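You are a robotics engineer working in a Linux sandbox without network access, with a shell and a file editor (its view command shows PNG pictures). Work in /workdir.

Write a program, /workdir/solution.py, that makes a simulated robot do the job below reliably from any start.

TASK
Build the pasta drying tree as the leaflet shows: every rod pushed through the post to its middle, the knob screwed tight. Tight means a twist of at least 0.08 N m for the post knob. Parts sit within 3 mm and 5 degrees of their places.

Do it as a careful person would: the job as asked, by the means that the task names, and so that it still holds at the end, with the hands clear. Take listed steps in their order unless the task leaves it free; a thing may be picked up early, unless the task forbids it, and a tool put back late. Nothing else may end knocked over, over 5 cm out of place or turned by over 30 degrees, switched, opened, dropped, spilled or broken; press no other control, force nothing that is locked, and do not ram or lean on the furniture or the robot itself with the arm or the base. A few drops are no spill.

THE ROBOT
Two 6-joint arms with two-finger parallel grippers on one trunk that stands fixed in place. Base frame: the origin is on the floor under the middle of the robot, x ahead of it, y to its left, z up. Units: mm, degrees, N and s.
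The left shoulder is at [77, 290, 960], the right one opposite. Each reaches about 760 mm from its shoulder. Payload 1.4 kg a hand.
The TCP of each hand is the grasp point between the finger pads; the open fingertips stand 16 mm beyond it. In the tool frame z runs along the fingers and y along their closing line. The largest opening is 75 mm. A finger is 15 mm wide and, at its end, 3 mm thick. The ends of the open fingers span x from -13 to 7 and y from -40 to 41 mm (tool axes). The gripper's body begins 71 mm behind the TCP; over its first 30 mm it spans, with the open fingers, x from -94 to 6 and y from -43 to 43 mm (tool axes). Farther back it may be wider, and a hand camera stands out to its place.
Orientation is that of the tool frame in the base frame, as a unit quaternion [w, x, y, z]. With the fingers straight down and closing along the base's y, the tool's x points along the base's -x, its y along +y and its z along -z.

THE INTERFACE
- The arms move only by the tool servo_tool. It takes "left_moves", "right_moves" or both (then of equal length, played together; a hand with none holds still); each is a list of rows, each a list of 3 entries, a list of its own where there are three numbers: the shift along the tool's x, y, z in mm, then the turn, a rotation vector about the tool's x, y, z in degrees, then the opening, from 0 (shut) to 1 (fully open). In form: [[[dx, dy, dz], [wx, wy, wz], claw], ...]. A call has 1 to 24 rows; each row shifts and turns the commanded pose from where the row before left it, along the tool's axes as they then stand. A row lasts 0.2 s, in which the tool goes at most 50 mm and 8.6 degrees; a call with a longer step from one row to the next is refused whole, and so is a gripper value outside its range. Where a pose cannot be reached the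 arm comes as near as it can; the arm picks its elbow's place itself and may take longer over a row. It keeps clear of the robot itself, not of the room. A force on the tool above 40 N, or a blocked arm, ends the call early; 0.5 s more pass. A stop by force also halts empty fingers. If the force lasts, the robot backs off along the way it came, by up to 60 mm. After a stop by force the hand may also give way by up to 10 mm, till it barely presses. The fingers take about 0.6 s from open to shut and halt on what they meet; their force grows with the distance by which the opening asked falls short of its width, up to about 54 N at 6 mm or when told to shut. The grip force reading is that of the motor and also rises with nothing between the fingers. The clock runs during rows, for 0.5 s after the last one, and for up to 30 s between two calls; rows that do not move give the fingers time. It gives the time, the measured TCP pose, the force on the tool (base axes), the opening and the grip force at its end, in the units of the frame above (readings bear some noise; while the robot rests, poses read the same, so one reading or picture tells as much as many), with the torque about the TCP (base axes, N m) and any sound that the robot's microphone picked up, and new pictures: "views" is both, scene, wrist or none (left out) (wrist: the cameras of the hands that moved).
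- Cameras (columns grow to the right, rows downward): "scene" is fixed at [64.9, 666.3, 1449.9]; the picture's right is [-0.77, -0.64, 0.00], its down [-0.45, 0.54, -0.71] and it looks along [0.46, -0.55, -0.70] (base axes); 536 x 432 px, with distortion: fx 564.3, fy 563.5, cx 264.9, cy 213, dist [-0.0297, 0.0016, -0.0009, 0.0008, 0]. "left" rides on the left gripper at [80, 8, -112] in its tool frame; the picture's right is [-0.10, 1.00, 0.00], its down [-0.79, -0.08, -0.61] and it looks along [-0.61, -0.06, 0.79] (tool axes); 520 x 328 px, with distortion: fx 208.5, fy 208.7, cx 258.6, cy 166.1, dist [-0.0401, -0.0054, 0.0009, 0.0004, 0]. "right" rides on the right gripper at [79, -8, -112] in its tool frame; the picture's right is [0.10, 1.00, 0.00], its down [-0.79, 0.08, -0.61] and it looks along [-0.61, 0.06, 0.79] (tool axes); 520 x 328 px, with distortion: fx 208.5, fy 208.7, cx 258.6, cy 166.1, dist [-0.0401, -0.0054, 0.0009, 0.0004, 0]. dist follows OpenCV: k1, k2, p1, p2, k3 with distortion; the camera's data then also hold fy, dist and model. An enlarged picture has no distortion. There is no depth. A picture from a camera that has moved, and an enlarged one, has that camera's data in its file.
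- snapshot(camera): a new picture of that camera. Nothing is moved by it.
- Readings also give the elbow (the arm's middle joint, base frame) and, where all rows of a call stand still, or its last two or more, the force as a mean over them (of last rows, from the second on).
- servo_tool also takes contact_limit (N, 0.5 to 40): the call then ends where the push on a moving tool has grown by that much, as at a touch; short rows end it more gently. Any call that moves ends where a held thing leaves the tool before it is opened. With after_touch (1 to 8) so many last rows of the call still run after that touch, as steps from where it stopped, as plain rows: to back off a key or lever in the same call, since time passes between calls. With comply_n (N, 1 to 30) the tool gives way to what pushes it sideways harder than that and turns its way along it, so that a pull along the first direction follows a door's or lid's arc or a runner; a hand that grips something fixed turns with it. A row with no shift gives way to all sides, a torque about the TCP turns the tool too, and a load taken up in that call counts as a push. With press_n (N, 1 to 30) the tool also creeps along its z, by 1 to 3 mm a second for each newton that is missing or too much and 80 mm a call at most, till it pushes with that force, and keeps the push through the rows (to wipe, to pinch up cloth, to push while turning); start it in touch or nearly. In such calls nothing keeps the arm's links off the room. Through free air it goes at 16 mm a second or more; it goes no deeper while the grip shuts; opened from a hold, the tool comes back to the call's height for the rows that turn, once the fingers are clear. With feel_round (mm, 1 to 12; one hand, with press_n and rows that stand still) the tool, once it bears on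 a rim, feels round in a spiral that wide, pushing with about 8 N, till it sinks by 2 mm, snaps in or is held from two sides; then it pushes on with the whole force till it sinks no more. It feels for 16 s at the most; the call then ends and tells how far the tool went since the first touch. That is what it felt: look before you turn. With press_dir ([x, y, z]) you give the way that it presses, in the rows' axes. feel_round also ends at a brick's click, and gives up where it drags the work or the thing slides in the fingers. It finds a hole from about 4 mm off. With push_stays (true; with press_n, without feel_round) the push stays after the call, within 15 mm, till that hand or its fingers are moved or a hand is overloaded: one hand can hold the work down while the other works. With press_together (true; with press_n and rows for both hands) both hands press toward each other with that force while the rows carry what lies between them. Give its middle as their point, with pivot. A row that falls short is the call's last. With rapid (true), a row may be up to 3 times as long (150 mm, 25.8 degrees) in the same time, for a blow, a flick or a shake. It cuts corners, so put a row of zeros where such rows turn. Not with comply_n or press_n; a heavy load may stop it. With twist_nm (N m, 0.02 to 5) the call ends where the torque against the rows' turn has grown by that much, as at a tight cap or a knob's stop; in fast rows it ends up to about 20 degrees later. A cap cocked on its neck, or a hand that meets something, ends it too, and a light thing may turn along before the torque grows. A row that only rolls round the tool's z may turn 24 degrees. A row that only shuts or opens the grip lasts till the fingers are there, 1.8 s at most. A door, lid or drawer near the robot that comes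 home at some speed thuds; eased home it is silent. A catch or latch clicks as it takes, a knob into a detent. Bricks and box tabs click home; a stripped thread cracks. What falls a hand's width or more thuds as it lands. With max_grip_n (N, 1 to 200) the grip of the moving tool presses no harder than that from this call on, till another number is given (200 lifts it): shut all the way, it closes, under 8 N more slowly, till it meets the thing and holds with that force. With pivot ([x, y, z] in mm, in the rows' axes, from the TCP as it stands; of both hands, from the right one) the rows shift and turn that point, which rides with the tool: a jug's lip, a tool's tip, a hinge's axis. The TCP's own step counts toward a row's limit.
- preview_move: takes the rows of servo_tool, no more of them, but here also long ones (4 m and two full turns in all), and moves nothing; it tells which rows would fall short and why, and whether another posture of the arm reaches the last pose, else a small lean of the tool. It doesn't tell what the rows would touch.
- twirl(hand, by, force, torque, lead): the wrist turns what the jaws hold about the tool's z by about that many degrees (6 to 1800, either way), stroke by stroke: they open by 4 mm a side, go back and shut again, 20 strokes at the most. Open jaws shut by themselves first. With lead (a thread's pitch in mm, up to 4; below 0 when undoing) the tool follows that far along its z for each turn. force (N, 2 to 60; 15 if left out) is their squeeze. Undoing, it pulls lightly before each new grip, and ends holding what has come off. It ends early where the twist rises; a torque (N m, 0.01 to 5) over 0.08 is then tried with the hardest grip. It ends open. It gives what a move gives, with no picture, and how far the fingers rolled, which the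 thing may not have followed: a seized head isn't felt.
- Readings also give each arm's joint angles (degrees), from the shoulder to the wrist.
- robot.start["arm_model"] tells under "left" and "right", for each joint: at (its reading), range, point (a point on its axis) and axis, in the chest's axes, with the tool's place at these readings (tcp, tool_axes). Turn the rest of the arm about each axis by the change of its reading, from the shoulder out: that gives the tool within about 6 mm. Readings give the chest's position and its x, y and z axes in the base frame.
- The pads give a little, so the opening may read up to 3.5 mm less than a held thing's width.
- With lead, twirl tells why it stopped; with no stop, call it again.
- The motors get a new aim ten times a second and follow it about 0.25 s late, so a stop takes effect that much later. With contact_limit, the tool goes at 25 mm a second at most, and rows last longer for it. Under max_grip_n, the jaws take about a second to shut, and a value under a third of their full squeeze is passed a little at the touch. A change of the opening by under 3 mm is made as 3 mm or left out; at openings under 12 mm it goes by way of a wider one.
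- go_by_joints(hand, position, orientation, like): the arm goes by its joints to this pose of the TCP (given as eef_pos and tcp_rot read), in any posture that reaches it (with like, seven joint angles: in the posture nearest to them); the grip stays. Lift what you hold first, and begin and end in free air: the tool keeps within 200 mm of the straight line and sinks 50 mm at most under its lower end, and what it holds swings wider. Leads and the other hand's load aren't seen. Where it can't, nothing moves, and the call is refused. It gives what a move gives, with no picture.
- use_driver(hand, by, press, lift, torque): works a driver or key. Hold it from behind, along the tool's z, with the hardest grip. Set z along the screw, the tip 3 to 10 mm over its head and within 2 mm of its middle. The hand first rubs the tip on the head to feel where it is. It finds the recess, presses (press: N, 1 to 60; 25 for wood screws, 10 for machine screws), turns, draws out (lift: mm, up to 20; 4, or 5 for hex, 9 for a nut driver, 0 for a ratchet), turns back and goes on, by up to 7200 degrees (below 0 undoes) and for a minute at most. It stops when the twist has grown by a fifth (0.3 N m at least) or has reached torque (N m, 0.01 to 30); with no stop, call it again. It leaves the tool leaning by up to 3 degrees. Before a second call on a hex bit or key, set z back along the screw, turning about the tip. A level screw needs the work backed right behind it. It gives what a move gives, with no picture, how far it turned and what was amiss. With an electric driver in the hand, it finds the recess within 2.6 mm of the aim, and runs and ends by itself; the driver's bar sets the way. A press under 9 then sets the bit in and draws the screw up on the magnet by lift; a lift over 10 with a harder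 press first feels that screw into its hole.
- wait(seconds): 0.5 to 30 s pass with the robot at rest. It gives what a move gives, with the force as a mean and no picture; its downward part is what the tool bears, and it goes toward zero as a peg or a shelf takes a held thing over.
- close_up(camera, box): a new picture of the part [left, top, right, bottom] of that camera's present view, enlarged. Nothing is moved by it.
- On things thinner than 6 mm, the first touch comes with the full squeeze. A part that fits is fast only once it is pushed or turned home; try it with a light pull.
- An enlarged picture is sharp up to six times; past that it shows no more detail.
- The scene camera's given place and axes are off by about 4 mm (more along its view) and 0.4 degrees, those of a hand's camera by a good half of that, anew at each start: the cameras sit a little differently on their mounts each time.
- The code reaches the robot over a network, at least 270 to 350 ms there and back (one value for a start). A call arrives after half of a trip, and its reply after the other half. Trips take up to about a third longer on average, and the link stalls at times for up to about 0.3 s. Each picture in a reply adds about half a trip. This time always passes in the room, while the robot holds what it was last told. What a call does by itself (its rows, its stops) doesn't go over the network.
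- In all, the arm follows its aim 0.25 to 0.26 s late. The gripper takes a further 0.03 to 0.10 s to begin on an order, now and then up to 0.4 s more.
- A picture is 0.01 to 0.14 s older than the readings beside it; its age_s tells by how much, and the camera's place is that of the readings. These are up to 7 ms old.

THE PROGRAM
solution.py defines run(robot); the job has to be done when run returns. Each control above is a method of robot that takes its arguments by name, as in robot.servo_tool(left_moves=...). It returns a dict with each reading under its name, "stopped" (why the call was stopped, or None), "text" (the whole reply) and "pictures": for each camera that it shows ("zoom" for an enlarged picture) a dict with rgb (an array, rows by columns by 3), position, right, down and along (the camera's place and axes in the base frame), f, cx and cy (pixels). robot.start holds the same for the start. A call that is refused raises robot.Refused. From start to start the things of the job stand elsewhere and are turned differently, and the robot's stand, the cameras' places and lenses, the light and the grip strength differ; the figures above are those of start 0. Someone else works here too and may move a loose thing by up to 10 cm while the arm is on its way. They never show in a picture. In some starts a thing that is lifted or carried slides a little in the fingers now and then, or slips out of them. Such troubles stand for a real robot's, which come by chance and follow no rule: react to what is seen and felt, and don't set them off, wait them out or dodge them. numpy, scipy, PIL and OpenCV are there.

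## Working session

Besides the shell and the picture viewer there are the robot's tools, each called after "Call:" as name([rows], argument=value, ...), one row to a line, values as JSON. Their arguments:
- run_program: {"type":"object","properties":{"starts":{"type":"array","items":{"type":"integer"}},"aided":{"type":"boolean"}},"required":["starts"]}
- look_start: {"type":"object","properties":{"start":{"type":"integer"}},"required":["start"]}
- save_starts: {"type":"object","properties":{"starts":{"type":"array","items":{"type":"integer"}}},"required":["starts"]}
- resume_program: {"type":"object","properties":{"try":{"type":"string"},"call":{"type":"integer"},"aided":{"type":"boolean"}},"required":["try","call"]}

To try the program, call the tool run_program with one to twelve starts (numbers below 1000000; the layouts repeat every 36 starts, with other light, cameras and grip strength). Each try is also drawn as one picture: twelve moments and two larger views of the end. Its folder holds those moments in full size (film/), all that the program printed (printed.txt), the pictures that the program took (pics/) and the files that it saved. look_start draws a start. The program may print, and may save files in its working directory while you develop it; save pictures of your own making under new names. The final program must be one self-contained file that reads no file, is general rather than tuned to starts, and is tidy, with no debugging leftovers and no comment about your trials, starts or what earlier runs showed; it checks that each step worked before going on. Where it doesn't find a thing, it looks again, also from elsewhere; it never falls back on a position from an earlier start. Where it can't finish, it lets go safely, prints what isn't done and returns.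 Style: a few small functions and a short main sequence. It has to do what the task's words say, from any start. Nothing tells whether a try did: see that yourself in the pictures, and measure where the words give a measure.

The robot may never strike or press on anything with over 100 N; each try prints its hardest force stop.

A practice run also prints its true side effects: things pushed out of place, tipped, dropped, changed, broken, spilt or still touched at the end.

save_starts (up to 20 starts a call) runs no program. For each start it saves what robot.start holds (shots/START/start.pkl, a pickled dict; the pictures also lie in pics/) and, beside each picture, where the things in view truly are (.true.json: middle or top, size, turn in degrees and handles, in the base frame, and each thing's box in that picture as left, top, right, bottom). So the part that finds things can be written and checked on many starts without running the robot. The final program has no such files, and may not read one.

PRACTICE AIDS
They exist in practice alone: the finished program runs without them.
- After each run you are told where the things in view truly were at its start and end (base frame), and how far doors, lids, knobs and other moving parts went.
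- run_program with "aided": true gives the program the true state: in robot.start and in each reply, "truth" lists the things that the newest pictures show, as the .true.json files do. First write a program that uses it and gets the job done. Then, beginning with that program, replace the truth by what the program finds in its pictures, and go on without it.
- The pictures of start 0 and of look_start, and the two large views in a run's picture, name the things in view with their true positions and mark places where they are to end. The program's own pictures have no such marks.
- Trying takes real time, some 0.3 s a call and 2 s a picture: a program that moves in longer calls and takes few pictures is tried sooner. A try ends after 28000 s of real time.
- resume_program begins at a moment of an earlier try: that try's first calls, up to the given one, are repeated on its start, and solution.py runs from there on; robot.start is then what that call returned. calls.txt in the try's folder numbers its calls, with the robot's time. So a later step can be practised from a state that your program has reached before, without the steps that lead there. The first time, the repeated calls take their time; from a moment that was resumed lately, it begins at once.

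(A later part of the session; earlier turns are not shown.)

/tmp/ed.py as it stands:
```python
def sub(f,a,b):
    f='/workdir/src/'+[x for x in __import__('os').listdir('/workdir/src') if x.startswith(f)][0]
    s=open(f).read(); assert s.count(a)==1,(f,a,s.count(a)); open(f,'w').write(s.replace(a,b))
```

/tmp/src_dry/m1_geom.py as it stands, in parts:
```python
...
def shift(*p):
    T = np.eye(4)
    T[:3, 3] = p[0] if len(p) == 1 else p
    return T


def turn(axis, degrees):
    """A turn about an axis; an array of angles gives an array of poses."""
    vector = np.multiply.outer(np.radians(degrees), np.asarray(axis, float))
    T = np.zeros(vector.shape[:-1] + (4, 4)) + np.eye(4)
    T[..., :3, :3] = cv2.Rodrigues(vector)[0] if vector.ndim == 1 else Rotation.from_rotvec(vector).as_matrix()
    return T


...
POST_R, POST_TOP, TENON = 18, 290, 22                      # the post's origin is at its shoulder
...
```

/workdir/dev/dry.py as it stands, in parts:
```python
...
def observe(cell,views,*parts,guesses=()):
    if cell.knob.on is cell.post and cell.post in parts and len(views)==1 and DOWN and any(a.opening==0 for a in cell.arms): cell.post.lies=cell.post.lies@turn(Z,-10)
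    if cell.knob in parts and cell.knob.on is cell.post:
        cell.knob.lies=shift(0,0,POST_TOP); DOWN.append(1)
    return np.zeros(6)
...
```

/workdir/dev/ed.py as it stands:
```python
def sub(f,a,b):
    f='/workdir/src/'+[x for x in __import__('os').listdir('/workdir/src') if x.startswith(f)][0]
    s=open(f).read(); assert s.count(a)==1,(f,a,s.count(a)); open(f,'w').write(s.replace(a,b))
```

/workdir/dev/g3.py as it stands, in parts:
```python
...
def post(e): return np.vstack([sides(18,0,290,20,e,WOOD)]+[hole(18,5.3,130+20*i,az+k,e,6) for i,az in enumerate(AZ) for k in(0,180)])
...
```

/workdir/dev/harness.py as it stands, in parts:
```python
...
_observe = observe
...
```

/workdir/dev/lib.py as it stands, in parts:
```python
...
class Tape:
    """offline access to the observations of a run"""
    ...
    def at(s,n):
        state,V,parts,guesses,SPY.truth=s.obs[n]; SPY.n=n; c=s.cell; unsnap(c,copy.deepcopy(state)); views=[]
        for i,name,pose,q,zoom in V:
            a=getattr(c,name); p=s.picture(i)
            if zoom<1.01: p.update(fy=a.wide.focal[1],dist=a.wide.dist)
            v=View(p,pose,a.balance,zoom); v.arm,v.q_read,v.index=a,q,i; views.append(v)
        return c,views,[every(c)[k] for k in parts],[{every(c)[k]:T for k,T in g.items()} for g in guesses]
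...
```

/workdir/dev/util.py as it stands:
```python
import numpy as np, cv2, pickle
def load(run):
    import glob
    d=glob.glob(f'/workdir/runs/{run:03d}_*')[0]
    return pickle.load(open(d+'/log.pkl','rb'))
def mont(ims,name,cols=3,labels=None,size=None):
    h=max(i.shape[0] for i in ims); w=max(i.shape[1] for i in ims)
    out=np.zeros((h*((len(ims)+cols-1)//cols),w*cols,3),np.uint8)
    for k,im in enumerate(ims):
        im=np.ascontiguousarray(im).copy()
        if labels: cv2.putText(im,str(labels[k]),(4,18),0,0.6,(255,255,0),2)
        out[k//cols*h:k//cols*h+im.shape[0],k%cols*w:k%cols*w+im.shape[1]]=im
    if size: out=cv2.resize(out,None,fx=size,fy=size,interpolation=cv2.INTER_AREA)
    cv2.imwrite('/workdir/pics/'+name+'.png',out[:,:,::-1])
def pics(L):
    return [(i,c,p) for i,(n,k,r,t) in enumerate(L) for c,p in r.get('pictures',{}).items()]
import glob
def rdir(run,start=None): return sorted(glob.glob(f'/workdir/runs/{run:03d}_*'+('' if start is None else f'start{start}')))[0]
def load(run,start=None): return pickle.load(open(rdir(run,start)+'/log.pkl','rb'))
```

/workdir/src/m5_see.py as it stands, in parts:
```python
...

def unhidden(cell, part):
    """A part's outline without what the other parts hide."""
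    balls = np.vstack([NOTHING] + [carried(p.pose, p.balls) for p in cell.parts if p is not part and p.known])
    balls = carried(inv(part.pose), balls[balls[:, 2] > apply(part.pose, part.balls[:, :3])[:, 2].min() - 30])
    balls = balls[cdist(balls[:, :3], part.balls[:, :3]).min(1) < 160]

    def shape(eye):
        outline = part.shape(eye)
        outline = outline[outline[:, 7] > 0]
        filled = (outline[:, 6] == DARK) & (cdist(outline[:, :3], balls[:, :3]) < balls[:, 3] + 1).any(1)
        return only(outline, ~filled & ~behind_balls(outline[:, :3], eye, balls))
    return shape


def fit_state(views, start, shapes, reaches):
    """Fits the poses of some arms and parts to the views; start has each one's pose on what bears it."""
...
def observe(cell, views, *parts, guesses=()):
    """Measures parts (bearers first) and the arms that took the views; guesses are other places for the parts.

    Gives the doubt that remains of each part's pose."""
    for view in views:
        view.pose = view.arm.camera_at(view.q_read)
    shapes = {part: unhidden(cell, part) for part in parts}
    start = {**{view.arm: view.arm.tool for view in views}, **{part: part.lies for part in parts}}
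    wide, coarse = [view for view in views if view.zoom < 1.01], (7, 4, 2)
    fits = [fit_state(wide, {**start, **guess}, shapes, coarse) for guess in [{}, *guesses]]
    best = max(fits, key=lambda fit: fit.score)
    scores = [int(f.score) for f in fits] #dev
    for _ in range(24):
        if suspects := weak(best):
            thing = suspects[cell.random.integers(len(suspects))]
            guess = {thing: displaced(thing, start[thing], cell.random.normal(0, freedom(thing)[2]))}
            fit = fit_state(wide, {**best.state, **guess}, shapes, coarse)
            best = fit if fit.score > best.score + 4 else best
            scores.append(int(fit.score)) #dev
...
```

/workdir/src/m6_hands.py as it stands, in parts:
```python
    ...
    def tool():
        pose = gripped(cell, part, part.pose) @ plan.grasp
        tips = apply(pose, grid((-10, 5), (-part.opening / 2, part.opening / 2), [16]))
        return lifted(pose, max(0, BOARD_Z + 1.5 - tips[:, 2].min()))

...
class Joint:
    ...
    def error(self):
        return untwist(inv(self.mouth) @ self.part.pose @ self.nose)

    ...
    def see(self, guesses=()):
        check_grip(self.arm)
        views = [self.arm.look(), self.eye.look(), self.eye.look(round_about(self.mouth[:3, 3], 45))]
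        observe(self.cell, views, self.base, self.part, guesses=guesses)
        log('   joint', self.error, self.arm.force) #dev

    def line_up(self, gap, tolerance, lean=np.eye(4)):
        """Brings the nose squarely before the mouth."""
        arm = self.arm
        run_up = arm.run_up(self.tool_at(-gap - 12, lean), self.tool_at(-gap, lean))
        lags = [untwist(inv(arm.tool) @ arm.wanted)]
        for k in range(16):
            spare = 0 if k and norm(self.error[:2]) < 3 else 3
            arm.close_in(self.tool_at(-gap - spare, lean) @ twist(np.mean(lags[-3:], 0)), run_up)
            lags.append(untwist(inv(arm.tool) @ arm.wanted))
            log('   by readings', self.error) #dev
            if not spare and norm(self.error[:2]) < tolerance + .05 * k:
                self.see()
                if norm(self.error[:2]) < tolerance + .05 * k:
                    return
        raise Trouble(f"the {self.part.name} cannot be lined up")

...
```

```bash
cd /workdir; cat > /tmp/e.py <<'EOF'
exec(open('dev/ed.py').read())
sub('m5','''def unhidden(cell, part):''','''def slides(cell, part):
    """Guesses at where a held part is if it has slid down between the fingers."""
    if not isinstance(part.on, Arm) or part in cell.rods:
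        return []
    down = -part.on.tool[2, :3] * [1, 0, 1]
    return [{part: shift(distance * down) @ part.lies} for distance in (7, 14, 21)]


def unhidden(cell, part):''')
sub('m5','''    fits = [fit_state(wide, {**start, **guess}, shapes, coarse) for guess in [{}, *guesses]]
''','''    guesses = [{}, *guesses, *(guess for part in parts for guess in slides(cell, part))]
    fits = [fit_state(wide, {**start, **guess}, shapes, coarse) for guess in guesses]
''')
sub('m6','''            if not spare and norm(self.error[:2]) < tolerance + .05 * k:
                self.see()
                if norm(self.error[:2]) < tolerance + .05 * k:
                    return
''','''            allowed = 0 if spare else tolerance + .05 * k
            if norm(self.error[:2]) < allowed or k % 3 == 2:
                self.see()
                if norm(self.error[:2]) < allowed:
                    return
''')
EOF
python3 /tmp/e.py; cat dev/dry.py; cat dev/lib.py
```

```text
# kinematic dry run of the planner: dry.py START...
exec(open('/workdir/dev/lib.py').read())
import time
VERB='-v' in sys.argv
def log(*a):
    if a[0]=='TROUBLE': print(a[1],[l.split(' in ')[-1] for l in a[2].split(chr(10)) if 'File' in l])
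    elif VERB: print(*a)
def play(self,path,**k):
    path=np.asarray(path); cell=CELL_; 
    if self.slack(path).min()<0: print('   slack',self.name,self.slack(path).min().round(1),traceback.extract_stack(limit=3)[0].name)
    other=self.partner.bulk(); g=min(gap(self.balls(q,load=self.load),other) for q in path[::3])
    if g<8: print('   near partner',round(g),[(f.name,f.lineno) for f in traceback.extract_stack(limit=4)[:2]],self.tool[:3,3],self.partner.tool[:3,3])
    self.goal=self.q_read=path[-1]-self.offset; STAT['rows']+=len(path); STAT['calls']+=1
Arm.play=play; Arm.confirm=lambda s:None; Arm.look=lambda s,at=None:STAT.update(pics=STAT['pics']+1)
def set_fingers(s,o,**k):
    s.opening=o; s.width=o; s.goal=s.q_read
    if o==0: s.width=min((p for p in CELL_.parts if p.known),key=lambda p:gap(carried(p.pose,p.balls),np.r_[s.tool[:3,3],0][None])).width-1
Arm.set_fingers=set_fingers
def observe(cell,views,*parts,guesses=()):
    if cell.knob.on is cell.post and cell.post in parts and len(views)==1 and DOWN and any(a.opening==0 for a in cell.arms): cell.post.lies=cell.post.lies@turn(Z,-10)
    if cell.knob in parts and cell.knob.on is cell.post:
        cell.knob.lies=shift(0,0,POST_TOP); DOWN.append(1)
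    return np.zeros(6)
_seat=Joint.seat
def seat(s,play): _seat(s,play); s.arm.glide(s.tool_at(s.depth))
Joint.seat=seat
_w=watch
def watch(cell,arm,tools,o,place,wanted,k):
    _w(cell,arm,tools,o,place,wanted,k); e=arm.partner; v=(e.tool@e.camera)[:3,3]-place
    STAT['eye'].append('%d/%d'%(norm(v),np.degrees(np.arccos(max(unit(np.array(wanted,float))@unit(v))))))
_tt=turn_tree
def turn_tree(cell,angle): STAT['turns'].append(angle); _tt(cell,angle)
_sa=set_aside
def set_aside(cell,part,*a): STAT["aside"].append(part.name); log("aside from",part.pose[:3,3],[(u.arm.name,int(u.merit)) for u in (a[1] if len(a)>1 else [])][:4]); _sa(cell,part,*a); log("  to",part.pose[:3,3])
_f=fetch
def fetch(cell,part,g,goals):
    goal=_f(cell,part,g,goals); a=part.on
    STAT['merits'].append('%s%d'%(a.name[0],uses_of(cell,part,g,[goal])[0].merit)); return goal
_r=Cell.route
def route(self,arm,goal,margin=22):
    try: return _r(self,arm,goal,margin)
    except Trouble:
        print('   q',arm.q,goal,arm.tool[:3,3],arm.fk(goal)[:3,3],'partner',arm.partner.tool[:3,3])
        for q in (arm.q,goal): print('   room',*[self.clearance(arm,q,ob,load=l) for l in (NOTHING,arm.load) for ob in (NOTHING,self.things(),arm.partner.bulk())])
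        raise
Cell.route=route
for s in [int(a) for a in sys.argv[1:] if a!='-v']:
    DOWN=[]; t0=time.time(); STAT=dict(rows=0,calls=0,pics=0,turns=[],aside=[],merits=[],eye=[])
    cell=CELL_=Cell(Spy(Still(pickle.load(open(f'/workdir/shots/{s}/start.pkl','rb'))))); SPY.truth=[]
    cell.board=true_board(s); x,y=cell.board[:2,3]
    cell.post.put(cell.board @ CRADLE)
    for rod, place in zip(cell.rods, RACK): rod.put(cell.board @ place)
    T={t['name']:t for t in start_truth(s)}
    for p,n in ((cell.lower,'lower foot'),(cell.cross,'cross foot'),(cell.knob,'post knob')):
        t=T.get(n,dict(centre=[x-100,y-100,771],yaw=0)); p.put(shift(t['centre'])@turn(Z,t['yaw'])@turn(X,22*(s==15 and p is cell.cross))@shift(0,0,-19*(p is cell.knob)))
    for name,step in STEPS[1:]:
        log('==',name)
        if not attempt(cell,step): print('FAILED',name); break
    withdraw(cell)
    print(s,cell.board[:2,3].round(),untwist(cell.site)[[0,1,5]].round(),int(time.time()-t0),'s',*[' '.join(map(str,STAT[k]))+' |' for k in ('turns','aside','merits','eye')],flush=True)
import glob,pickle,json,os,sys; sys.path.insert(0,'/workdir/dev')
from util import *
for f in sorted(glob.glob('/workdir/src/m*.py'))+['/workdir/dev/draw.py','/workdir/dev/harness.py']: exec(compile(open(f).read(),f,'exec'))
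def log(*a): print('[%d]'%SPY.n,*a)
def record(*a): pass
def start_truth(s):
    T={}
    for c in ['scene','left','right']:
        for t in json.load(open(f'/workdir/shots/{s}/pics/000_{c}.true.json'))['things']: T[(t['name'],tuple(t['centre']))]=t
    return list(T.values())
def true_board(s):
    T=start_truth(s); b=[t for t in T if t['name']=='dowel board'][0]
    ys=np.array([t['centre'][:2] for t in T if t['name']=='drying rod']); return shift(*b['centre'][:2],752)@turn(Z,-np.degrees(np.polyfit(ys[:,1],ys[:,0],1)[0]))
class Still:
    Refused=type('Refused',(Exception,),{})
    def __init__(s,start): s.start=start
def records(run,start=None):
    f=open(rdir(run,start)+'/rec.pkl','rb'); out=[]
    while True:
        try: out.append(pickle.load(f))
        except EOFError: return out
class Tape:
    """offline access to the observations of a run"""
    def __init__(s,run,start=None):
        s.dir=rdir(run,start); R=records(run,start); s.calls={r[1]:r[2:] for r in R if r[0]=='call'}
        s.obs={r[1]:r[2:] for r in R if r[0]=='observe'}
        s.files=sorted((f for f in glob.glob(s.dir+'/pics/*.png') if not os.path.basename(f).startswith('000_')),key=lambda f:int(os.path.basename(f).split('_')[0]))
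        os.makedirs('/tmp/off',exist_ok=True); os.chdir('/tmp/off')
        s.cell=Cell(Spy(Still([r for r in R if r[0]=='start'][0][1])))
    def picture(s,i):
        p=json.load(open(s.files[i][:-3]+'json')); p['rgb']=cv2.imread(s.files[i])[:,:,::-1].copy(); return p
    def at(s,n):
        state,V,parts,guesses,SPY.truth=s.obs[n]; SPY.n=n; c=s.cell; unsnap(c,copy.deepcopy(state)); views=[]
        for i,name,pose,q,zoom in V:
            a=getattr(c,name); p=s.picture(i)
            if zoom<1.01: p.update(fy=a.wide.focal[1],dist=a.wide.dist)
            v=View(p,pose,a.balance,zoom); v.arm,v.q_read,v.index=a,q,i; views.append(v)
        return c,views,[every(c)[k] for k in parts],[{every(c)[k]:T for k,T in g.items()} for g in guesses]
def snapshots(t,ck,first=0,last=10**6):
    """wide views of a Tape between two calls, posed by the calibration in a checkpoint"""
    n,_,state,_=pickle.load(open(t.dir+'/ck_%s.pkl'%ck,'rb')); c=t.cell; unsnap(c,state); views=[]; i=0; reply=None; SPY.n=n
    for k in sorted(t.calls):
        name,args,r=t.calls[k]
        if 'left_eef_pos' in r: reply=r
        if name in('snapshot','close_up'):
            if name=='snapshot' and first<=k<=last and args['camera']!='scene':
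                a=getattr(c,args['camera']); a.take_reading(reply); p=t.picture(i); p.update(fy=a.wide.focal[1],dist=a.wide.dist)
                v=View(p,a.camera_at(a.q_read),a.balance,1); v.arm,v.q_read,v.index=a,a.q_read,i; views.append(v)
            i+=1
    return c,views
```

```bash
cd /workdir; cat > /tmp/e.py <<'EOF'
s=open('dev/dry.py').read()
a=s.index('def observe('); b=s.index('_seat=')
s=s[:a]+'''def observe(cell,views,*parts,guesses=()):
    if cell.knob.on is cell.post and cell.post in parts and len(views)==1 and len(DOWN)>3 and any(a.opening==0 for a in cell.arms): cell.post.lies=cell.post.lies@turn(Z,-10)
    if cell.knob in parts and cell.knob.on is cell.post:
        DOWN.append(1)
        if len(DOWN)>3: cell.knob.lies=shift(0,0,POST_TOP)
    return np.zeros((len(parts),6))
'''+s[b:]
open('dev/dry.py','w').write(s)
EOF
python3 /tmp/e.py; (timeout 500 python3 dev/dry.py 1 15 > /tmp/d1.txt 2>&1 &) ; cat > /tmp/t.py <<'EOF'
exec(open('/workdir/dev/lib.py').read())
t=Tape('038',9)
ns=[n for n in sorted(t.obs) if 135<n<200]
print(ns)
for n in ns[:8]:
    c,v,p,g=t.at(n)
    try: _observe(c,v,*p,guesses=g)
    except Trouble as e: print('T',e)
EOF
python3 /tmp/t.py 2>&1 | cut -c1-260; sleep 150; cat /tmp/d1.txt | cut -c1-300
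```

```text
Traceback (most recent call last):
  File "/tmp/t.py", line 2, in <module>
    t=Tape('038',9)
  File "<string>", line 25, in __init__
  File "/workdir/dev/util.py", line 18, in rdir
    def rdir(run,start=None): return sorted(glob.glob(f'/workdir/runs/{run:03d}_*'+('' if start is None else f'start{start}')))[0]
                                                                      ^^^^^^^^^
ValueError: Unknown format code 'd' for object of type 'str'
1 [334.  14.] [329.   0.  72.] 99 s 54 6 -36 6 -24 72 | knob knob | r26 l26 l20 r30 l32 r29 l32 r22 l32 r31 r30 l22 | 304/31 221/10 175/6 190/5 189/4 191/3 130/13 191/4 182/3 205/2 246/13 206/7 153/2 241/6 239/11 216/4 229/5 |
```

```bash
cd /workdir; sed -i "s/Tape('038',9)/Tape(38,9)/" /tmp/t.py; python3 /tmp/t.py 2>&1 | cut -c1-260; cat /tmp/d1.txt | cut -c1-300
```

```text
[138, 144, 146, 150, 158, 184]
[138]   obs left [-1.4  1.2  1.7 -0.2  0.2 -0.1] right [ 0. -0. -0. -0. -0.  0.] lower [-0.1 -0.3  0.  -0.  -0.  -0.2] cross [ 0.1 -0.1 -0.8 -0.2  0.3 -0. ] 94/108 62/64 83/118 81/107 [198]
[144]   obs left [-0.8  0.3  0.2 -0.   0.   0.1] post [-0.5  0.8  0.  -0.   0.  -0.1] 127/137 [85]
[146]   obs left [-0.2 -0.1 -0.1  0.   0.   0. ] post [ 0.7  2.3  0.  -0.  -0.   0.2] 103/108 [70]
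[150]   obs left [ 0. -0. -0. -0. -0. -0.] post [-0.1 -0.7 -0.8  0.1 -0.3  0. ] 76/84 [51, 47, 20, 18]
[158]   obs left [ 2.  -1.   0.5  0.5  0.6  0.3] right [-0.  -0.9 -0.6 -0.5  0.1 -0.2] pair  [-0.4  1.6  0.  -0.  -0.   0.6] post [ 0.  -0.  -0.2 -0.   0.4  0.1] 17/27 70/85 306/370 119/130 [227, 230, 171, 176]
[184]   obs left [ 1.4 -0.5  2.6  0.4  0.2  0.1] right [ 1.3 -2.  -2.1 -0.3 -0.  -0.2] pair  [-3.8  3.4  0.  -0.  -0.  -1.5] post [9.5 0.2 2.5 0.4 0.3 0.3] 12/19 75/81 292/363 121/139 [166, 221, 220, 182]
1 [334.  14.] [329.   0.  72.] 99 s 54 6 -36 6 -24 72 | knob knob | r26 l26 l20 r30 l32 r29 l32 r22 l32 r31 r30 l22 | 304/31 221/10 175/6 190/5 189/4 191/3 130/13 191/4 182/3 205/2 246/13 206/7 153/2 241/6 239/11 216/4 229/5 |
```

```bash
cd /workdir; cat dev/lg.sh; grep -n TROUBLE runs/038*/log.txt | cut -c1-230
```

```text
#!/bin/bash
# lg.sh RUN START [from-call [to-call]]
f=$(ls -d /workdir/runs/$(printf %03d $1)_*start$2)/log.txt
grep -v -e 'joints allow' -e '^  ' -e '^$' -e '^<run' -e sightings $f | awk -v a=${3:-0} -v b=${4:-99999} '{n=substr($1,2)+0; if (n>=a && n<=b) print}' | sed -e 's/  */ /g' -e 's/\[ /[/g' -e 's/ \]/]/g' -e 's/-0\. /0 /g' -e 's/\. / /g' -e 's/\.\]/]/g' -e 's/-0\]/0]/g' | cut -c1-260
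runs/038_start0/log.txt:343:[497] TROUBLE the rod does not go into its hole fit_rod:1827 thread_rod:1746
runs/038_start10/log.txt:704:[1000] TROUBLE the rod cannot be moved fit_rod:1827 thread_rod:1725 fetch:1450 set_aside:1410
runs/038_start10/log.txt:714:[1016] TROUBLE the rod cannot be moved fit_rod:1827 thread_rod:1725 fetch:1450 set_aside:1410
runs/038_start10/log.txt:717:[1019] TROUBLE the rod cannot be moved fit_rod:1827 thread_rod:1725 fetch:1450 set_aside:1410
runs/038_start10/log.txt:720:[1021] TROUBLE the rod cannot be moved fit_rod:1827 thread_rod:1725 fetch:1450 set_aside:1410
runs/038_start10/log.txt:723:[1023] TROUBLE the rod cannot be moved fit_rod:1827 thread_rod:1725 fetch:1450 set_aside:1410
runs/038_start10/log.txt:726:[1025] TROUBLE the rod cannot be moved fit_rod:1827 thread_rod:1725 fetch:1450 set_aside:1410
runs/038_start10/log.txt:729:[1027] TROUBLE the rod cannot be moved fit_rod:1827 thread_rod:1725 fetch:1450 set_aside:1410
runs/038_start10/log.txt:732:[1029] TROUBLE the rod cannot be moved fit_rod:1827 thread_rod:1725 fetch:1450 set_aside:1410
runs/038_start11/log.txt:604:[857] TROUBLE the post is not where it was fit_rod:1827 thread_rod:1735 line_up:1497 see:1483 observe:2164 observe:1213
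runs/038_start11/log.txt:818:[1115] TROUBLE the knob is not in the hand fit_knob:1995 set_knob:1914 fetch:1439 pick:1362 check_grip:1339
runs/038_start11/log.txt:824:[1126] TROUBLE the knob is not where it was fit_knob:1995 set_knob:1914 fetch:1439 pick:1353 observe:2164 observe:1213
runs/038_start11/log.txt:846:[1160] TROUBLE the right arm was stopped: stopped in row 3 (right hand): the held thing left the tool; the commanded pose is now the measured one fit_knob:1995 set_knob:1914 fetch:1439 pick:1358 set_fi
runs/038_start11/log.txt:852:[1172] TROUBLE the knob is not where it was fit_knob:1995 set_knob:1914 fetch:1439 pick:1355 observe:2164 observe:1213
runs/038_start11/log.txt:856:[1176] TROUBLE the knob cannot be moved fit_knob:1995 set_knob:1914 fetch:1450 set_aside:1410
runs/038_start11/log.txt:858:[1178] TROUBLE the knob cannot be moved fit_knob:1995 set_knob:1914 fetch:1450 set_aside:1410
runs/038_start11/log.txt:860:[1180] TROUBLE the knob cannot be moved fit_knob:1995 set_knob:1914 fetch:1450 set_aside:1410
runs/038_start11/log.txt:862:[1182] TROUBLE the knob cannot be moved fit_knob:1995 set_knob:1914 fetch:1450 set_aside:1410
runs/038_start12/log.txt:615:[867] TROUBLE the rod is not where it was fit_rod:1830 centre:1821 push:1809 stroke:1793 see:1777 observe:2164 observe:1213
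runs/038_start12/log.txt:628:[897] TROUBLE the rod is not where it was fit_rod:1830 centre:1821 push:1809 stroke:1793 see:1777 observe:2164 observe:1213
runs/038_start15/log.txt:34:[78] TROUBLE the lower foot is not where it was lay_lower_foot:1589 fetch:1439 pick:1353 observe:2164 observe:1213
runs/038_start15/log.txt:58:[107] TROUBLE the cross foot is not in the hand mount_cross_foot:1595 slot_in:1530 fetch:1439 pick:1365 check_grip:1339
runs/038_start15/log.txt:72:[147] TROUBLE the cross foot is not in the hand mount_cross_foot:1595 slot_in:1530 fetch:1450 set_aside:1412 pick:1362 check_grip:1339
runs/038_start15/log.txt:83:[193] TROUBLE the cross foot cannot be moved mount_cross_foot:1595 slot_in:1530 fetch:1450 set_aside:1410
runs/038_start15/log.txt:85:[196] TROUBLE the cross foot cannot be moved mount_cross_foot:1595 slot_in:1530 fetch:1450 set_aside:1410
runs/038_start15/log.txt:87:[198] TROUBLE the cross foot cannot be moved mount_cross_foot:1595 slot_in:1530 fetch:1450 set_aside:1410
runs/038_start15/log.txt:89:[200] TROUBLE the cross foot cannot be moved mount_cross_foot:1595 slot_in:1530 fetch:1450 set_aside:1410
runs/038_start15/log.txt:91:[202] TROUBLE the cross foot cannot be moved mount_cross_foot:1595 slot_in:1530 fetch:1450 set_aside:1410
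runs/038_start15/log.txt:93:[204] TROUBLE the cross foot cannot be moved mount_cross_foot:1595 slot_in:1530 fetch:1450 set_aside:1410
runs/038_start5/log.txt:4:[58] TROUBLE the board was not found survey:1112 calibrate_on:997
runs/038_start5/log.txt:24:[121] TROUBLE the lower foot is not where it was lay_lower_foot:1589 fetch:1439 pick:1353 observe:2164 observe:1213
runs/038_start5/log.txt:771:[1077] TROUBLE the rods do not stay at their middles true_rods:1901
runs/038_start8/log.txt:595:[849] TROUBLE the right arm was stopped: stopped in row 8 (right hand): the held thing left the tool; the commanded pose is now the measured one fit_rod:1827 thread_rod:1725 fetch:1439 pick:1364 glide:7
runs/038_start8/log.txt:708:[975] TROUBLE no free way for the right arm fit_knob:1995 set_knob:1914 fetch:1439 pick:1352 travel:916 route:907 route:908
runs/038_start8/log.txt:710:[980] TROUBLE no free way for the right arm fit_knob:1995 set_knob:1914 fetch:1439 pick:1352 travel:916 route:907 route:908
runs/038_start8/log.txt:712:[982] TROUBLE no free way for the right arm fit_knob:1995 set_knob:1914 fetch:1439 pick:1352 travel:916 route:907 route:908
runs/038_start9/log.txt:114:[174] TROUBLE the post cannot be lined up stand_post:1600 slot_in:1537 line_up:1500
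runs/038_start9/log.txt:135:[200] TROUBLE the post cannot be lined up stand_post:1600 slot_in:1537 line_up:1500
```

```bash
cd /workdir; bash dev/lg.sh 38 8 968 990 | cut -c1-220; echo; bash dev/lg.sh 38 11 845 866 | cut -c1-220; cat /tmp/d1.txt | cut -c1-300
```

```text
[973] obs left [0.7 -1.5 0.1 0.7 0.3 0.4] right [0.5 -0.2 1.9 0.3 -0.4 -0.4] post [-1 0.4 0 0 0 0.4] rod [0.3 0.2 -0.4 0 -0.1 0] rod [-0.1 0.4 -0.1 0.2 -0.1 0] 97/103 188/207 205/220 114/139 136/164 124/135 [315]
[973] post true [412 0 916] y22 t0 err [5 0 0] | rod true [412 2 1025] y-91 t68 err [5 -1 1] | rod true [412 0 1046] y-1 t64 err [5 0 0]
[973] obs left [0 0 0 0 0 0] right [0 0 0 0 0 0] post [0 0 0 0 0 -0.6] rod [0.2 0.4 -0.7 0.4 0 0] 96/103 156/173 117/141 128/156 [154, 120, 123, 151, 135, 129, 126]
[973] post true [412 0 916] y22 t0 err [5 0 0] | rod true [413 0 965] y-24 t68 err [4 0 1]
[973] rod at 190 stray -0.8 +- 0.12 true -0.9
[973] obs left [-0.2 0.2 0 0 0 0] right [0 0 0 0 0 0] post [0.1 0.1 0 0 0 0.7] rod [0.2 -0.6 0.4 -0.1 0.3 0] 94/105 66/110 121/142 108/126 [107, 79, 89, 109, 102, 91, 94, 103, 107, 107, 109, 105, 101, 107, 107, 92]
[973] post true [412 0 916] y22 t0 err [5 0 0] | rod true [412 0 925] y112 t45 err [5 0 1]
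[973] rod at 150 stray -0.2 +- 0.21 true 0.0
[973] obs left [0 0 0 0 0 0] right [0 0 0 0 0 0] post [0 0 0 0 0 0] rod [0.1 0.3 -1.3 0.3 -0.2 0] 94/105 145/148 120/142 144/161 [174, 129, 151, 174, 149, 150, 132]
[973] post true [412 0 916] y22 t0 err [5 0 0] | rod true [412 0 1005] y-46 t68 err [5 0 1]
[973] rod at 230 stray -0.2 +- 0.10 true -0.0
[973] obs left [0 0 0 0 0 0] right [0 0 0 0 0 0] post [0 -0.1 0 0 0 -0.1] rod [-0.2 0.3 0 0.1 -0.2 0] 93/103 202/222 117/142 116/133 [192, 142, 160, 193, 193, 157, 140]
[973] post true [412 0 916] y22 t0 err [5 0 0] | rod true [412 0 1046] y-1 t64 err [5 0 0]
[973] rod at 270 stray -0.0 +- 0.12 true -0.0
[973] obs left [0 0 0 0 0 0] right [0 0 0 0 0 0] post [0 0 0 0 0 0.2] rod [0.3 0.2 0 0.1 0 0] 96/105 184/211 120/142 134/164 [177, 129, 138, 175, 183, 141, 119]
[973] post true [412 0 916] y22 t0 err [5 0 0] | rod true [412 2 1025] y-91 t68 err [5 -1 1]
[973] rod at 250 stray 1.4 +- 0.12 true 2.0
[973] obs left [0 0 0 0 0 0] right [0 0 0 0 0 0] post [0 0 0 0 0 0.4] rod [0 -0.5 0.9 -0.2 0.1 0] 96/107 152/171 120/142 124/165 [173, 107, 144, 143, 171, 114, 101]
[973] post true [412 0 916] y22 t0 err [5 0 0] | rod true [412 0 905] y22 t68 err [4 0 1]
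[973] rod at 130 stray 0.3 +- 0.12 true 0.0
[973] obs left [0 0 0 0 0 0] right [0 0 0 0 0 0] post [0 0 0 0 0 0.5] rod [0 0.4 -0.5 -0.1 -0.1 0] 95/112 190/233 119/141 105/166 [179, 117, 135, 176, 178, 131, 126]
[973] post true [412 0 916] y22 t0 err [5 0 0] | rod true [412 -1 945] y-112 t68 err [4 0 1]
[973] rod at 170 stray -0.9 +- 0.14 true -0.9
[973] obs left [0 0 0 0 0 0] right [0 0 0 0 0 0] post [0 0 0 0 0 -0.4] rod [0.2 -0.1 0.1 0.1 -0.1 0] 95/106 236/253 119/142 158/165 [204, 158, 158, 201, 165, 155, 145]
[973] post true [412 0 916] y22 t0 err [5 0 0] | rod true [412 0 985] y45 t45 err [4 0 1]
[973] rod at 210 stray 0.3 +- 0.10 true -0.0
[973] === checkpoint 14 call 973 t 1588.3 real 1427 cpu 190
[973] === STEP 14 screw the knob tight
[973] fetch knob right 19.6 [0 0 24 0 132 0]
[975] TROUBLE no free way for the right arm fit_knob:1995 set_knob:1914 fetch:1439 pick:1352 travel:916 route:907 route:908
[978] fetch knob right 19.9 [0 0 24 0 132 0]
[980] TROUBLE no free way for the right arm fit_knob:1995 set_knob:1914 fetch:1439 pick:1352 travel:916 route:907 route:908
[982] fetch knob right 19.9 [0 0 24 0 132 0]
[982] TROUBLE no free way for the right arm fit_knob:1995 set_knob:1914 fetch:1439 pick:1352 travel:916 route:907 route:908
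[984] fetch knob right 19.9 [0 0 24 0 132 0]
[989] obs right [-2.1 0.5 -2 -0.1 0 0.1] knob [0.5 -0.2 0 0 0 0.1] 52/57 [34]
[989] knob true [540 -141 771] y-84 t0 err [3 -1 0]

[845] obs right [0.4 -0.9 -2 0 -0.1 0.3] left [-0.7 -1.5 -2.5 0.2 0.1 -0.4] post [-0.3 0.7 0 0 0 0.2] rod [0.7 -0.3 -1.8 0 1 -0.2] 52/59 84/100 163/194 159/190 [199]
[845] post true [379 -20 916] y-75 t0 err [6 1 0] | rod true [480 -81 1059] y-6 t60 err [8 -2 0]
[845] joint [-57.6 1.9 48 -2.3 0.8 0] [2 -0.9 0]
[847] by readings [-1.5 -2.5 -6.4 -3.3 1.7 -0.2]
[848] by readings [-1.1 -1.2 -2.8 -2.6 1.7 -0.1]
[849] by readings [-0.8 -0.2 -3.3 -2.8 1.4 -0.1]
[852] obs right [0.2 -0.7 -1.3 -0.1 -0.3 -0.1] left [0 0 0 0 0 0] post [-0.1 0.5 0 0 0 -0.1] rod [-8.9 -0.1 2.6 0.4 -5 0.4] 21/34 61/75 172/198 57/168 [101, 105, 96, 101, 99, 103, 38, 97, 102, 99, 102, 85, 101, 99, 100, 
[852] post true [379 -20 916] y-75 t0 err [6 1 0] | rod true [537 -37 1034] y-7 t60 err [15 -12 4]
[852] joint [3 0 -12.9 -2.6 6.6 0.1] [2.1 -0.4 0.5]
[853] by readings [-1.5 0.1 -7.2 -2.8 1.5 -0.2]
[854] by readings [-0.1 -0.6 -4 -2.7 1.6 -0.1]
[857] obs right [0 0.3 -2.2 0 -0.1 0.1] left [0 0.3 0 0 0 0] post [-4.9 2.1 0 0 0 4.5] rod [5.5 0.3 1.1 3.3 -4.7 -0.3] 10/34 60/80 65/175 55/182 [28, -1, 24, 30, 24, 29, 30, 19, 21, 8, 13, 31, 26, -6, 5, -10]
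[857] TROUBLE the post is not where it was fit_rod:1827 thread_rod:1735 line_up:1497 see:1483 observe:2164 observe:1213
[860] candidates pair of feet [19 17 16 16 15 13 11 10]
[860] search fails pair of feet [384.1 -19.6 763 -14.6 -4.7 14.7] 0.2
1 [334.  14.] [329.   0.  72.] 99 s 54 6 -36 6 -24 72 | knob knob | r26 l26 l20 r30 l32 r29 l32 r22 l32 r31 r30 l22 | 304/31 221/10 175/6 190/5 189/4 191/3 130/13 191/4 182/3 205/2 246/13 206/7 153/2 241/6 239/11 216/4 229/5 |
```

```bash
cd /workdir; cat dev/see.py | head -30; ls runs/038_start11/o08[45]*; cat /tmp/d1.txt | cut -c1-300; pgrep -af dry.py
```

```text
import sys,glob,cv2,numpy as np
sys.path.insert(0,'/workdir/dev'); from util import mont,rdir
# see.py RUN[:START] cols size pattern...
r=sys.argv[1].split(':'); d=rdir(int(r[0]),r[1] if len(r)>1 else None); F=[f for p in sys.argv[4:] for f in sorted(glob.glob(d+'/'+p))]
mont([cv2.imread(f)[:,:,::-1] for f in F],'a',int(sys.argv[2]),[f.split('/')[-1][:-4] for f in F],float(sys.argv[3])); print(len(F))
runs/038_start11/o0845_obs.jpg
runs/038_start11/o0852_obs.jpg
runs/038_start11/o0857_obs.jpg
1 [334.  14.] [329.   0.  72.] 99 s 54 6 -36 6 -24 72 | knob knob | r26 l26 l20 r30 l32 r29 l32 r22 l32 r31 r30 l22 | 304/31 221/10 175/6 190/5 189/4 191/3 130/13 191/4 182/3 205/2 246/13 206/7 153/2 241/6 239/11 216/4 229/5 |
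15 [529.  14.] [459.   0.  12.] 71 s -30 -36 -30 54 | knob | l29 l32 r31 r32 l27 r31 l27 r27 l27 r32 r26 l18 | 249/18 238/1 169/6 184/8 180/5 200/14 219/2 240/8 217/1 203/11 258/3 216/2 182/2 266/2 218/3 219/5 221/1 |
```

```bash
cd /workdir; python3 -c "
import cv2,numpy as np
a=[cv2.imread('runs/038_start11/o0%d_obs.jpg'%n) for n in (845,852,857)]
w=max(i.shape[1] for i in a)
o=np.vstack([np.pad(i,((0,0),(0,w-i.shape[1]),(0,0))) for i in a]); print(o.shape)
cv2.imwrite('pics/a.png',o)"
```

```text
(984, 1560, 3)
```

View /workdir/pics/a.png

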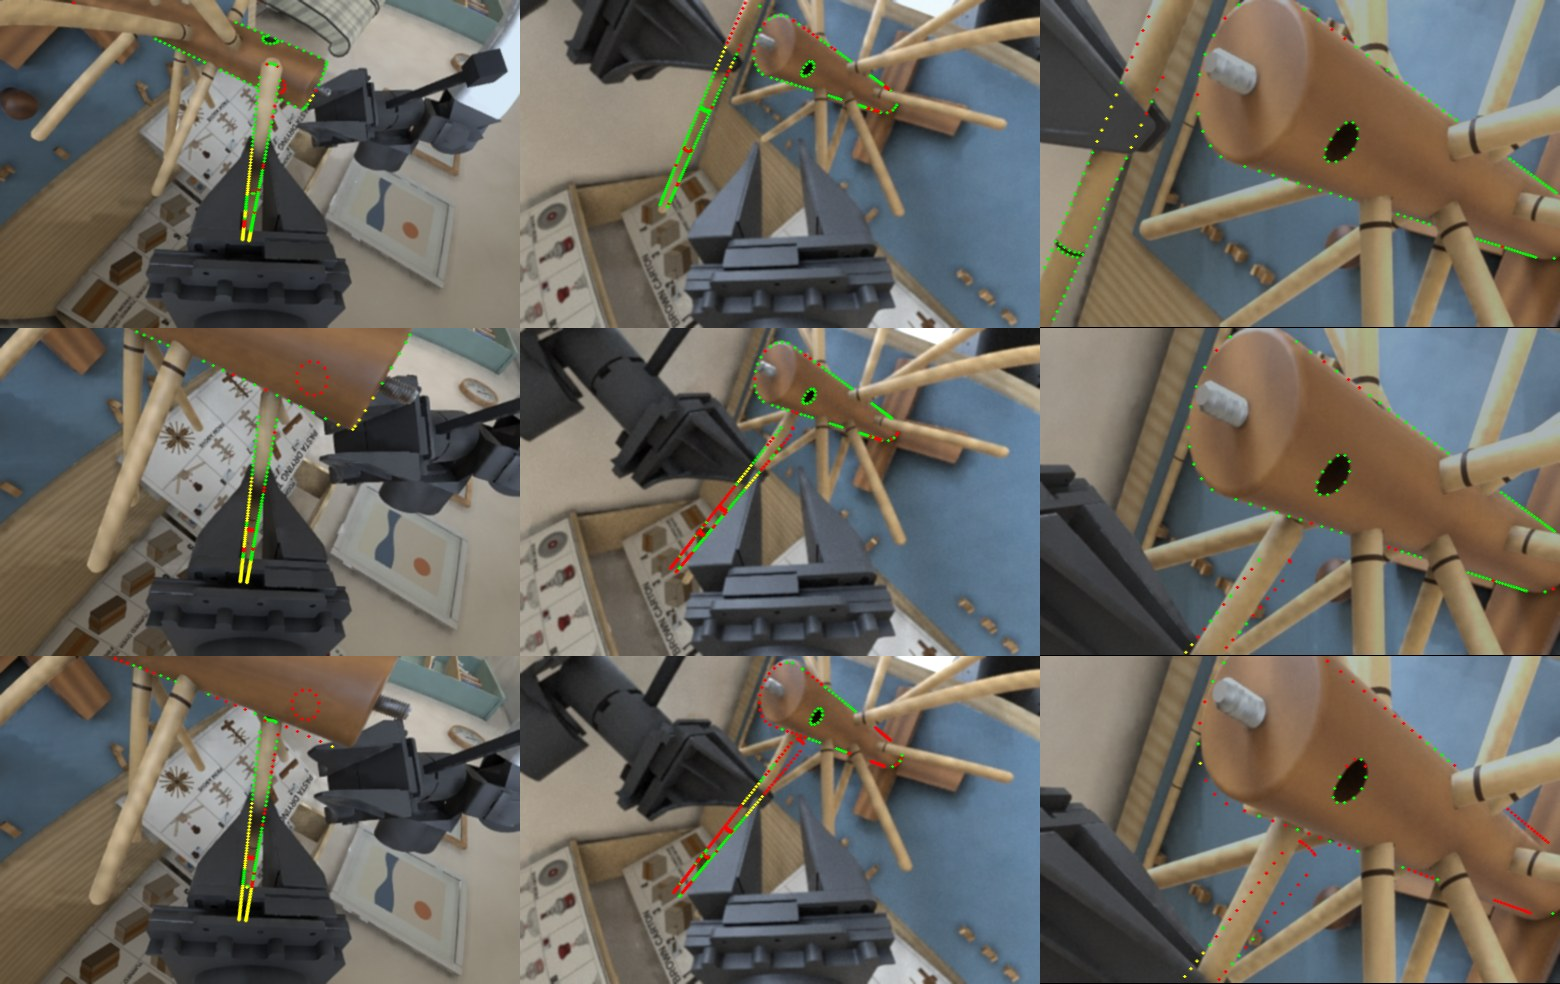

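```bash
cd /workdir; cat src/m2_vision.py
```

```text
# ---------------------------------------------------------------- pictures

class View:
    """A picture, its camera's pose, and soft maps of the colours that matter."""

    def __init__(self, picture, pose, balance, zoom=1):
        self.pose, self.zoom = pose, zoom
        self.focal = np.array([picture["f"], picture.get("fy", picture["f"])])
        self.centre = np.array([picture["cx"], picture["cy"]])
        self.dist = picture.get("dist", np.zeros(5))
        self.size = np.array(picture["rgb"].shape[1::-1])
        rgb = cv2.GaussianBlur(np.float32(picture["rgb"] * balance), (0, 0), .7) + 3
        robot = cv2.morphologyEx(np.float32(classes(rgb)[..., 3]), cv2.MORPH_OPEN, np.ones((5, 5)))
        self.layers = np.dstack([rgb, robot])

    def pixel(self, local):
        """Pixels of points given in the camera's frame."""
        x, y = (local[..., i] / np.maximum(local[..., 2], 1e-3) for i in (0, 1))
        k1, k2, p1, p2 = self.dist[:4]
        r = np.minimum(x * x + y * y, 3.2)
        g = 1 + k1 * r + k2 * r * r
        return np.stack([x * g + 2 * p1 * x * y + p2 * (r + 2 * x * x),
                         y * g + p1 * (r + 2 * y * y) + 2 * p2 * x * y], -1) * self.focal + self.centre

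    def project(self, points):
        return self.pixel(apply(inv(self.pose), points))

    def shows(self, uv):
        return ((uv > 2) & (uv < self.size - 3)).all(-1)

    def box(self, points):
        """The part of the picture, in its own proportions, that holds these points."""
        uv = np.clip(self.project(points), 0, self.size)
        half = self.size * np.clip((np.ptp(uv, axis=0) / self.size).max() + .04, 1 / 6, .98) / 2
        middle = np.clip((uv.min(0) + uv.max(0)) / 2, half, self.size - half)
        return np.r_[middle - half, middle + half].round(1).tolist()

    def without(self, balls):
        """The same view with these balls painted over, as if the robot hid them."""
        view, local = copy.copy(self), apply(inv(self.pose), balls[:, :3])
        view.layers, ahead = self.layers.copy(), local[:, 2] > .5 * norm(local, axis=1)
        radii = balls[ahead, 3] * self.focal[0] / local[ahead, 2] + 1.5
        for uv, radius in zip(self.pixel(local[ahead]).round().astype(int), radii):
            cv2.circle(view.layers, uv.tolist(), int(radius), (40, 40, 40, 1), -1)
        return view

    def sample(self, uv):
        flat = np.float32(np.clip(uv, -9, 999)).reshape(len(uv), -1, 2)
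        return cv2.remap(self.layers, flat, None, cv2.INTER_LINEAR,
                         borderMode=cv2.BORDER_REPLICATE).reshape(uv.shape[:-1] + (4,))

    def colours(self, points):
        """Blue, wood and pale at these places; all zero where a place is hidden or out of view."""
        uv = self.project(points)
        return classes(self.sample(uv)[..., :3])[..., :3] * self.shows(uv)[..., None]


def camera_pose(picture):
    return frame(picture["position"], picture["right"], np.array(picture["along"]))


def classes(rgb):
    """How far each colour is that of the board, dark wood, pale wood and the robot."""
    warm, red = np.log(rgb[..., 0] / rgb[..., 2]), np.log(rgb[..., 0] / rgb[..., 1])
    blue, wood = ramp(-red, .12, .19), ramp(red, .19, .26)
    grey = (1 - blue) * ramp(-warm, -.12, -.02) * ramp(-rgb.mean(-1), -125, -105)
    return np.stack([blue, wood, ramp(warm, .12, .27) * (1 - wood), grey], -1)


def white_balance(rgb):
    """Gains that give the board, the bluest large thing in the picture, its own colour."""
    c = cv2.blur(np.float32(rgb), (5, 5)).reshape(-1, 3) + 3
    c = c[c.mean(1) > 45]
    red = np.log(c[:, 0] / c[:, 1])
    board = np.median(c[red < np.percentile(red, 1) + .06], 0)
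    return np.exp([-.24, 0, .18]) * board[1] / board


def common_shift(score, steps, normal, reach):
    """How far across itself each point of an outline moves when the whole is shifted onto the most edges."""
    ticks = np.linspace(-1.2 * reach, 1.2 * reach, 25)
    shifts = grid(ticks, ticks)
    votes = cv2.GaussianBlur(np.float32(np.minimum(score, 4)), (0, 1), max(1, reach / 8))
    index = np.clip(normal @ shifts.T - steps[0], 0, len(steps) - 1).round().astype(int)
    total = np.take_along_axis(votes, index, 1).sum(0) * np.exp(-.15 * (shifts ** 2).sum(1) / reach ** 2)
    return normal @ shifts[total.argmax()]


GAMMA_BIAS = .3    # pixels by which a blurred edge seems to lie on its dark side


def find_edges(view, outline, reach):
    """For each outline point: the likeliest edge across it, the normal, a weight, and if it shows."""
    uv = view.pixel(outline[:, :3])
    tangent = unit(view.pixel(outline[:, :3] + .1 * outline[:, 3:6]) - uv)
    normal = tangent[:, ::-1] * [-1, 1]
    steps = np.arange(-int(1.4 * reach) - 4, int(1.4 * reach) + 5.)
    across = uv[:, None] + steps[:, None] * normal[:, None]
    c = sum(view.sample(across + k * tangent[:, None]) for k in (-1.5, 0, 1.5)) / 3
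    c, grey = c[..., :3], c[..., 3]
    slope, steps = norm(c[:, 4:-2] - c[:, 2:-4], axis=2), steps[3:-3]
    warm, red, light = np.log([c[..., 0] / c[..., 2], c[..., 0] / c[..., 1], c.mean(2)])
    inner, outer = warm[:, 1:-5], warm[:, 5:-1]
    darker, paler, clear = light[:, 5:-1] - light[:, 1:-5], red[:, 5:-1] - red[:, 1:-5], 1 - grey[:, 6:]
    likely = np.choose(outline[:, 6:7].astype(int), [
        ramp(inner, -.15, .2) * ramp(inner - outer + np.abs(darker), 0, .15) * clear,
        ramp(inner, 0, .2) * ramp(np.max([inner - outer, -darker, 2 * paler], 0), 0, .2) * clear,
        ramp(darker, .1, .4) * ramp(np.maximum(inner, outer), .1, .3),
        ramp(-inner, .1, .25) * ramp(outer - inner, .1, .4),
        .5 * ramp(np.minimum(inner, outer), .2, .4),
        grey[:, :-6] * clear])
    inside = (outline[:, 7] > 0) & (outline[:, 2] > 20) & view.shows(uv)
    peak = (slope >= np.roll(slope, 1, 1)) & (slope > np.roll(slope, -1, 1))
    score = peak * np.sqrt(slope) * likely * inside[:, None]
    middle, width = (common_shift(score, steps, normal, reach)[:, None], reach / 2) if reach > 4 else (0, reach)
    score = (score * np.exp(-.5 * ((steps - middle) / width) ** 2))[:, 1:-1]
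    rows, best = np.arange(len(uv)), score.argmax(1) + 1
    a, b, c = (slope[rows, best + k] for k in (-1, 0, 1))
    offset = steps[best] + np.clip(.5 * (a - c) / np.minimum(a - 2 * b + c, -1e-6), -.5, .5)
    offset += GAMMA_BIAS * np.tanh(darker[rows, best])
    near = slice(len(steps) // 2, len(steps) // 2 + 7)
    hidden = (grey[:, near].max(1) > .7) | (light[:, near].max(1) < np.log(40))
    weight = ramp(b * likely[rows, best], 4, 20) * (score.max(1) > 0)
    return uv + offset[:, None] * normal, normal, weight, inside & ~hidden


class Fit:
    """Parameters x that lay the things of a model on the edges in some views.

    model(x) lists (pose, shape) pairs, or (pose, shape, view, ...) for what only some views show.
    x is drawn to zero with the given spread; reaches say how far edges are sought in each round.
    """

    def __init__(self, views, model, spread, reaches):
        self.x = np.zeros(len(spread))
        prior = np.diag(1 / np.square(np.maximum(spread, 1e-3)))
        for reach in reaches:
            r, weight, shows, widths, J, self.owner = self.linearise(views, model, reach)
            step = np.zeros(len(spread))
            for scale in np.geomspace(widths / (1 if reach > 3 else 2), np.maximum(.6, widths / 8), 6):
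                w = weight / (1 + ((r + J @ step) / scale) ** 2) ** 2
                self.information = J.T @ (J * w[:, None]) + prior
                step = -np.linalg.solve(self.information, J.T @ (w * r) + prior @ self.x)
            self.x = self.x + step
        self.good = (weight > .2) & (np.abs(r + J @ step) < 1.2)
        self.count, self.shows = self.good.sum(), shows | self.good
        self.share = self.count / max(1, self.shows.sum())
        self.score = self.count - .3 * self.shows.sum()
        self.poses = [thing[0] for thing in model(self.x)]

    def linearise(self, views, model, reach):
        nudged = [model(self.x + d) for d in 1e-3 * np.eye(len(self.x))]
        out = []
        for view, (k, (pose, shape, *only_in)) in itertools.product(views, enumerate(model(self.x))):
            if only_in and view not in only_in:
                continue
            poses = inv(view.pose) @ np.array([pose] + [things[k][0] for things in nudged])
            outline = seen_at(poses[0], shape)
            keep = (outline[:, 7] > 0) & (outline[:, 2] > 20) & view.shows(view.pixel(outline[:, :3]))
            outline = outline[keep] if keep.any() else outline[:1]
            pixels = np.clip(reach * view.focal[0] / np.median(outline[:, 2]), 2, 50)
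            edge, normal, weight, shows = find_edges(view, outline, pixels)
            steps, blur = poses @ inv(poses[0]), np.hypot(.95, .3 * view.zoom)
            uv = view.pixel(outline[:, :3] @ steps[:, :3, :3].transpose(0, 2, 1) + steps[:, None, :3, 3])
            r = ((uv - edge) * normal).sum(-1) * (weight > 0) / blur
            ones = np.ones(len(weight), int)
            out.append((r[0], weight, shows, ones * pixels / blur, (r[1:] - r[0]).T / 1e-3, ones * k))
        return [np.concatenate(column) for column in zip(*out)]

    def support(self, *things):
        """How many edge points of these things were found, and how many are in view."""
        mine = np.isin(self.owner, things)
        return self.good[mine].sum(), self.shows[mine].sum()


CELL = 4
MAP_X, MAP_Y = np.arange(60, 800, CELL), np.arange(-640, 640, CELL)
MAP = grid(MAP_X, MAP_Y, [0])


def plan_view(view, z):
    """The picture's colour classes as a map of the level z."""
    return view.colours((MAP + z * Z).reshape(len(MAP_X), -1, 3))


def best_matches(plan, template, extent, yaws, count=1):
    """Poses at which a template (a function of x and y) agrees best with a map, best first."""
    ticks = np.arange(-extent, extent + 1, CELL)
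    cells = grid(ticks, ticks, [0])
    scores = []
    for yaw in yaws:
        kernel = template(*apply(turn(Z, -yaw), cells).T[:2]).reshape(len(ticks), len(ticks), -1)
        scores.append(sum(cv2.filter2D(np.float32(plan[..., c]), -1, np.float32(kernel[..., c]),
                                       borderType=cv2.BORDER_CONSTANT) for c in range(plan.shape[2])))
    scores, found = np.array(scores), []
    for _ in range(count):
        k, i, j = np.unravel_index(scores.argmax(), scores.shape)
        found.append(shift(MAP_X[i], MAP_Y[j], 0) @ turn(Z, yaws[k]))
        scores[:, max(0, i - 8):i + 9, max(0, j - 8):j + 9] = -np.inf
    return found


def board_template(x, y):
    inside = (np.abs(x) < 170) & (np.abs(y) < 400)
    rim = (np.abs(x) < 200) & (np.abs(y) < 430) & ~inside
    rod = (np.abs(x) < 140) & (np.abs(y[:, None] - RACK_Y).min(1) < 7)
    return np.column_stack([inside - 2. * rim - 2. * rod, 0 * x, 2. * rim + 3. * rod - inside])


def fit_board(view, guess, reaches):
    return Fit([view], lambda x: [(guess @ twist(x), board_shape)], [30, 30, 30, 4, 4, 4], reaches)


def sight_board(view, guess=None):
    """The board's pose as this view has it, or None."""
    def guesses():
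        if guess is not None:
            yield guess
        plan = plan_view(view, BOARD_Z + 8)
        flat = shift(BOARD_Z * Z) @ best_matches(plan, board_template, 440, np.arange(-12, 13, 2))[0]
        yield from (flat @ shift(x, y, 0) for x, y in grid((0, -15, 15), (0, -20, 20)))
        if guess is not None and all(fit.share < .6 for fit in fits):
            wrist = view.pose @ shift(0, 0, -60)
            for angles in grid((-3, 0, 3), (-3, 0, 3), (-3, 0, 3)):
                yield wrist @ twist(np.r_[0, 0, 0, angles]) @ inv(wrist) @ guess

    fits = []
    for T in guesses():
        fits.append(fit_board(view, T, (16, 10, 6, 4, 2)))
        if fits[-1].share > .8:
            break
    best = max(fits, key=lambda fit: fit.count)
    return best if best.count > 60 and best.share > .5 else None
```

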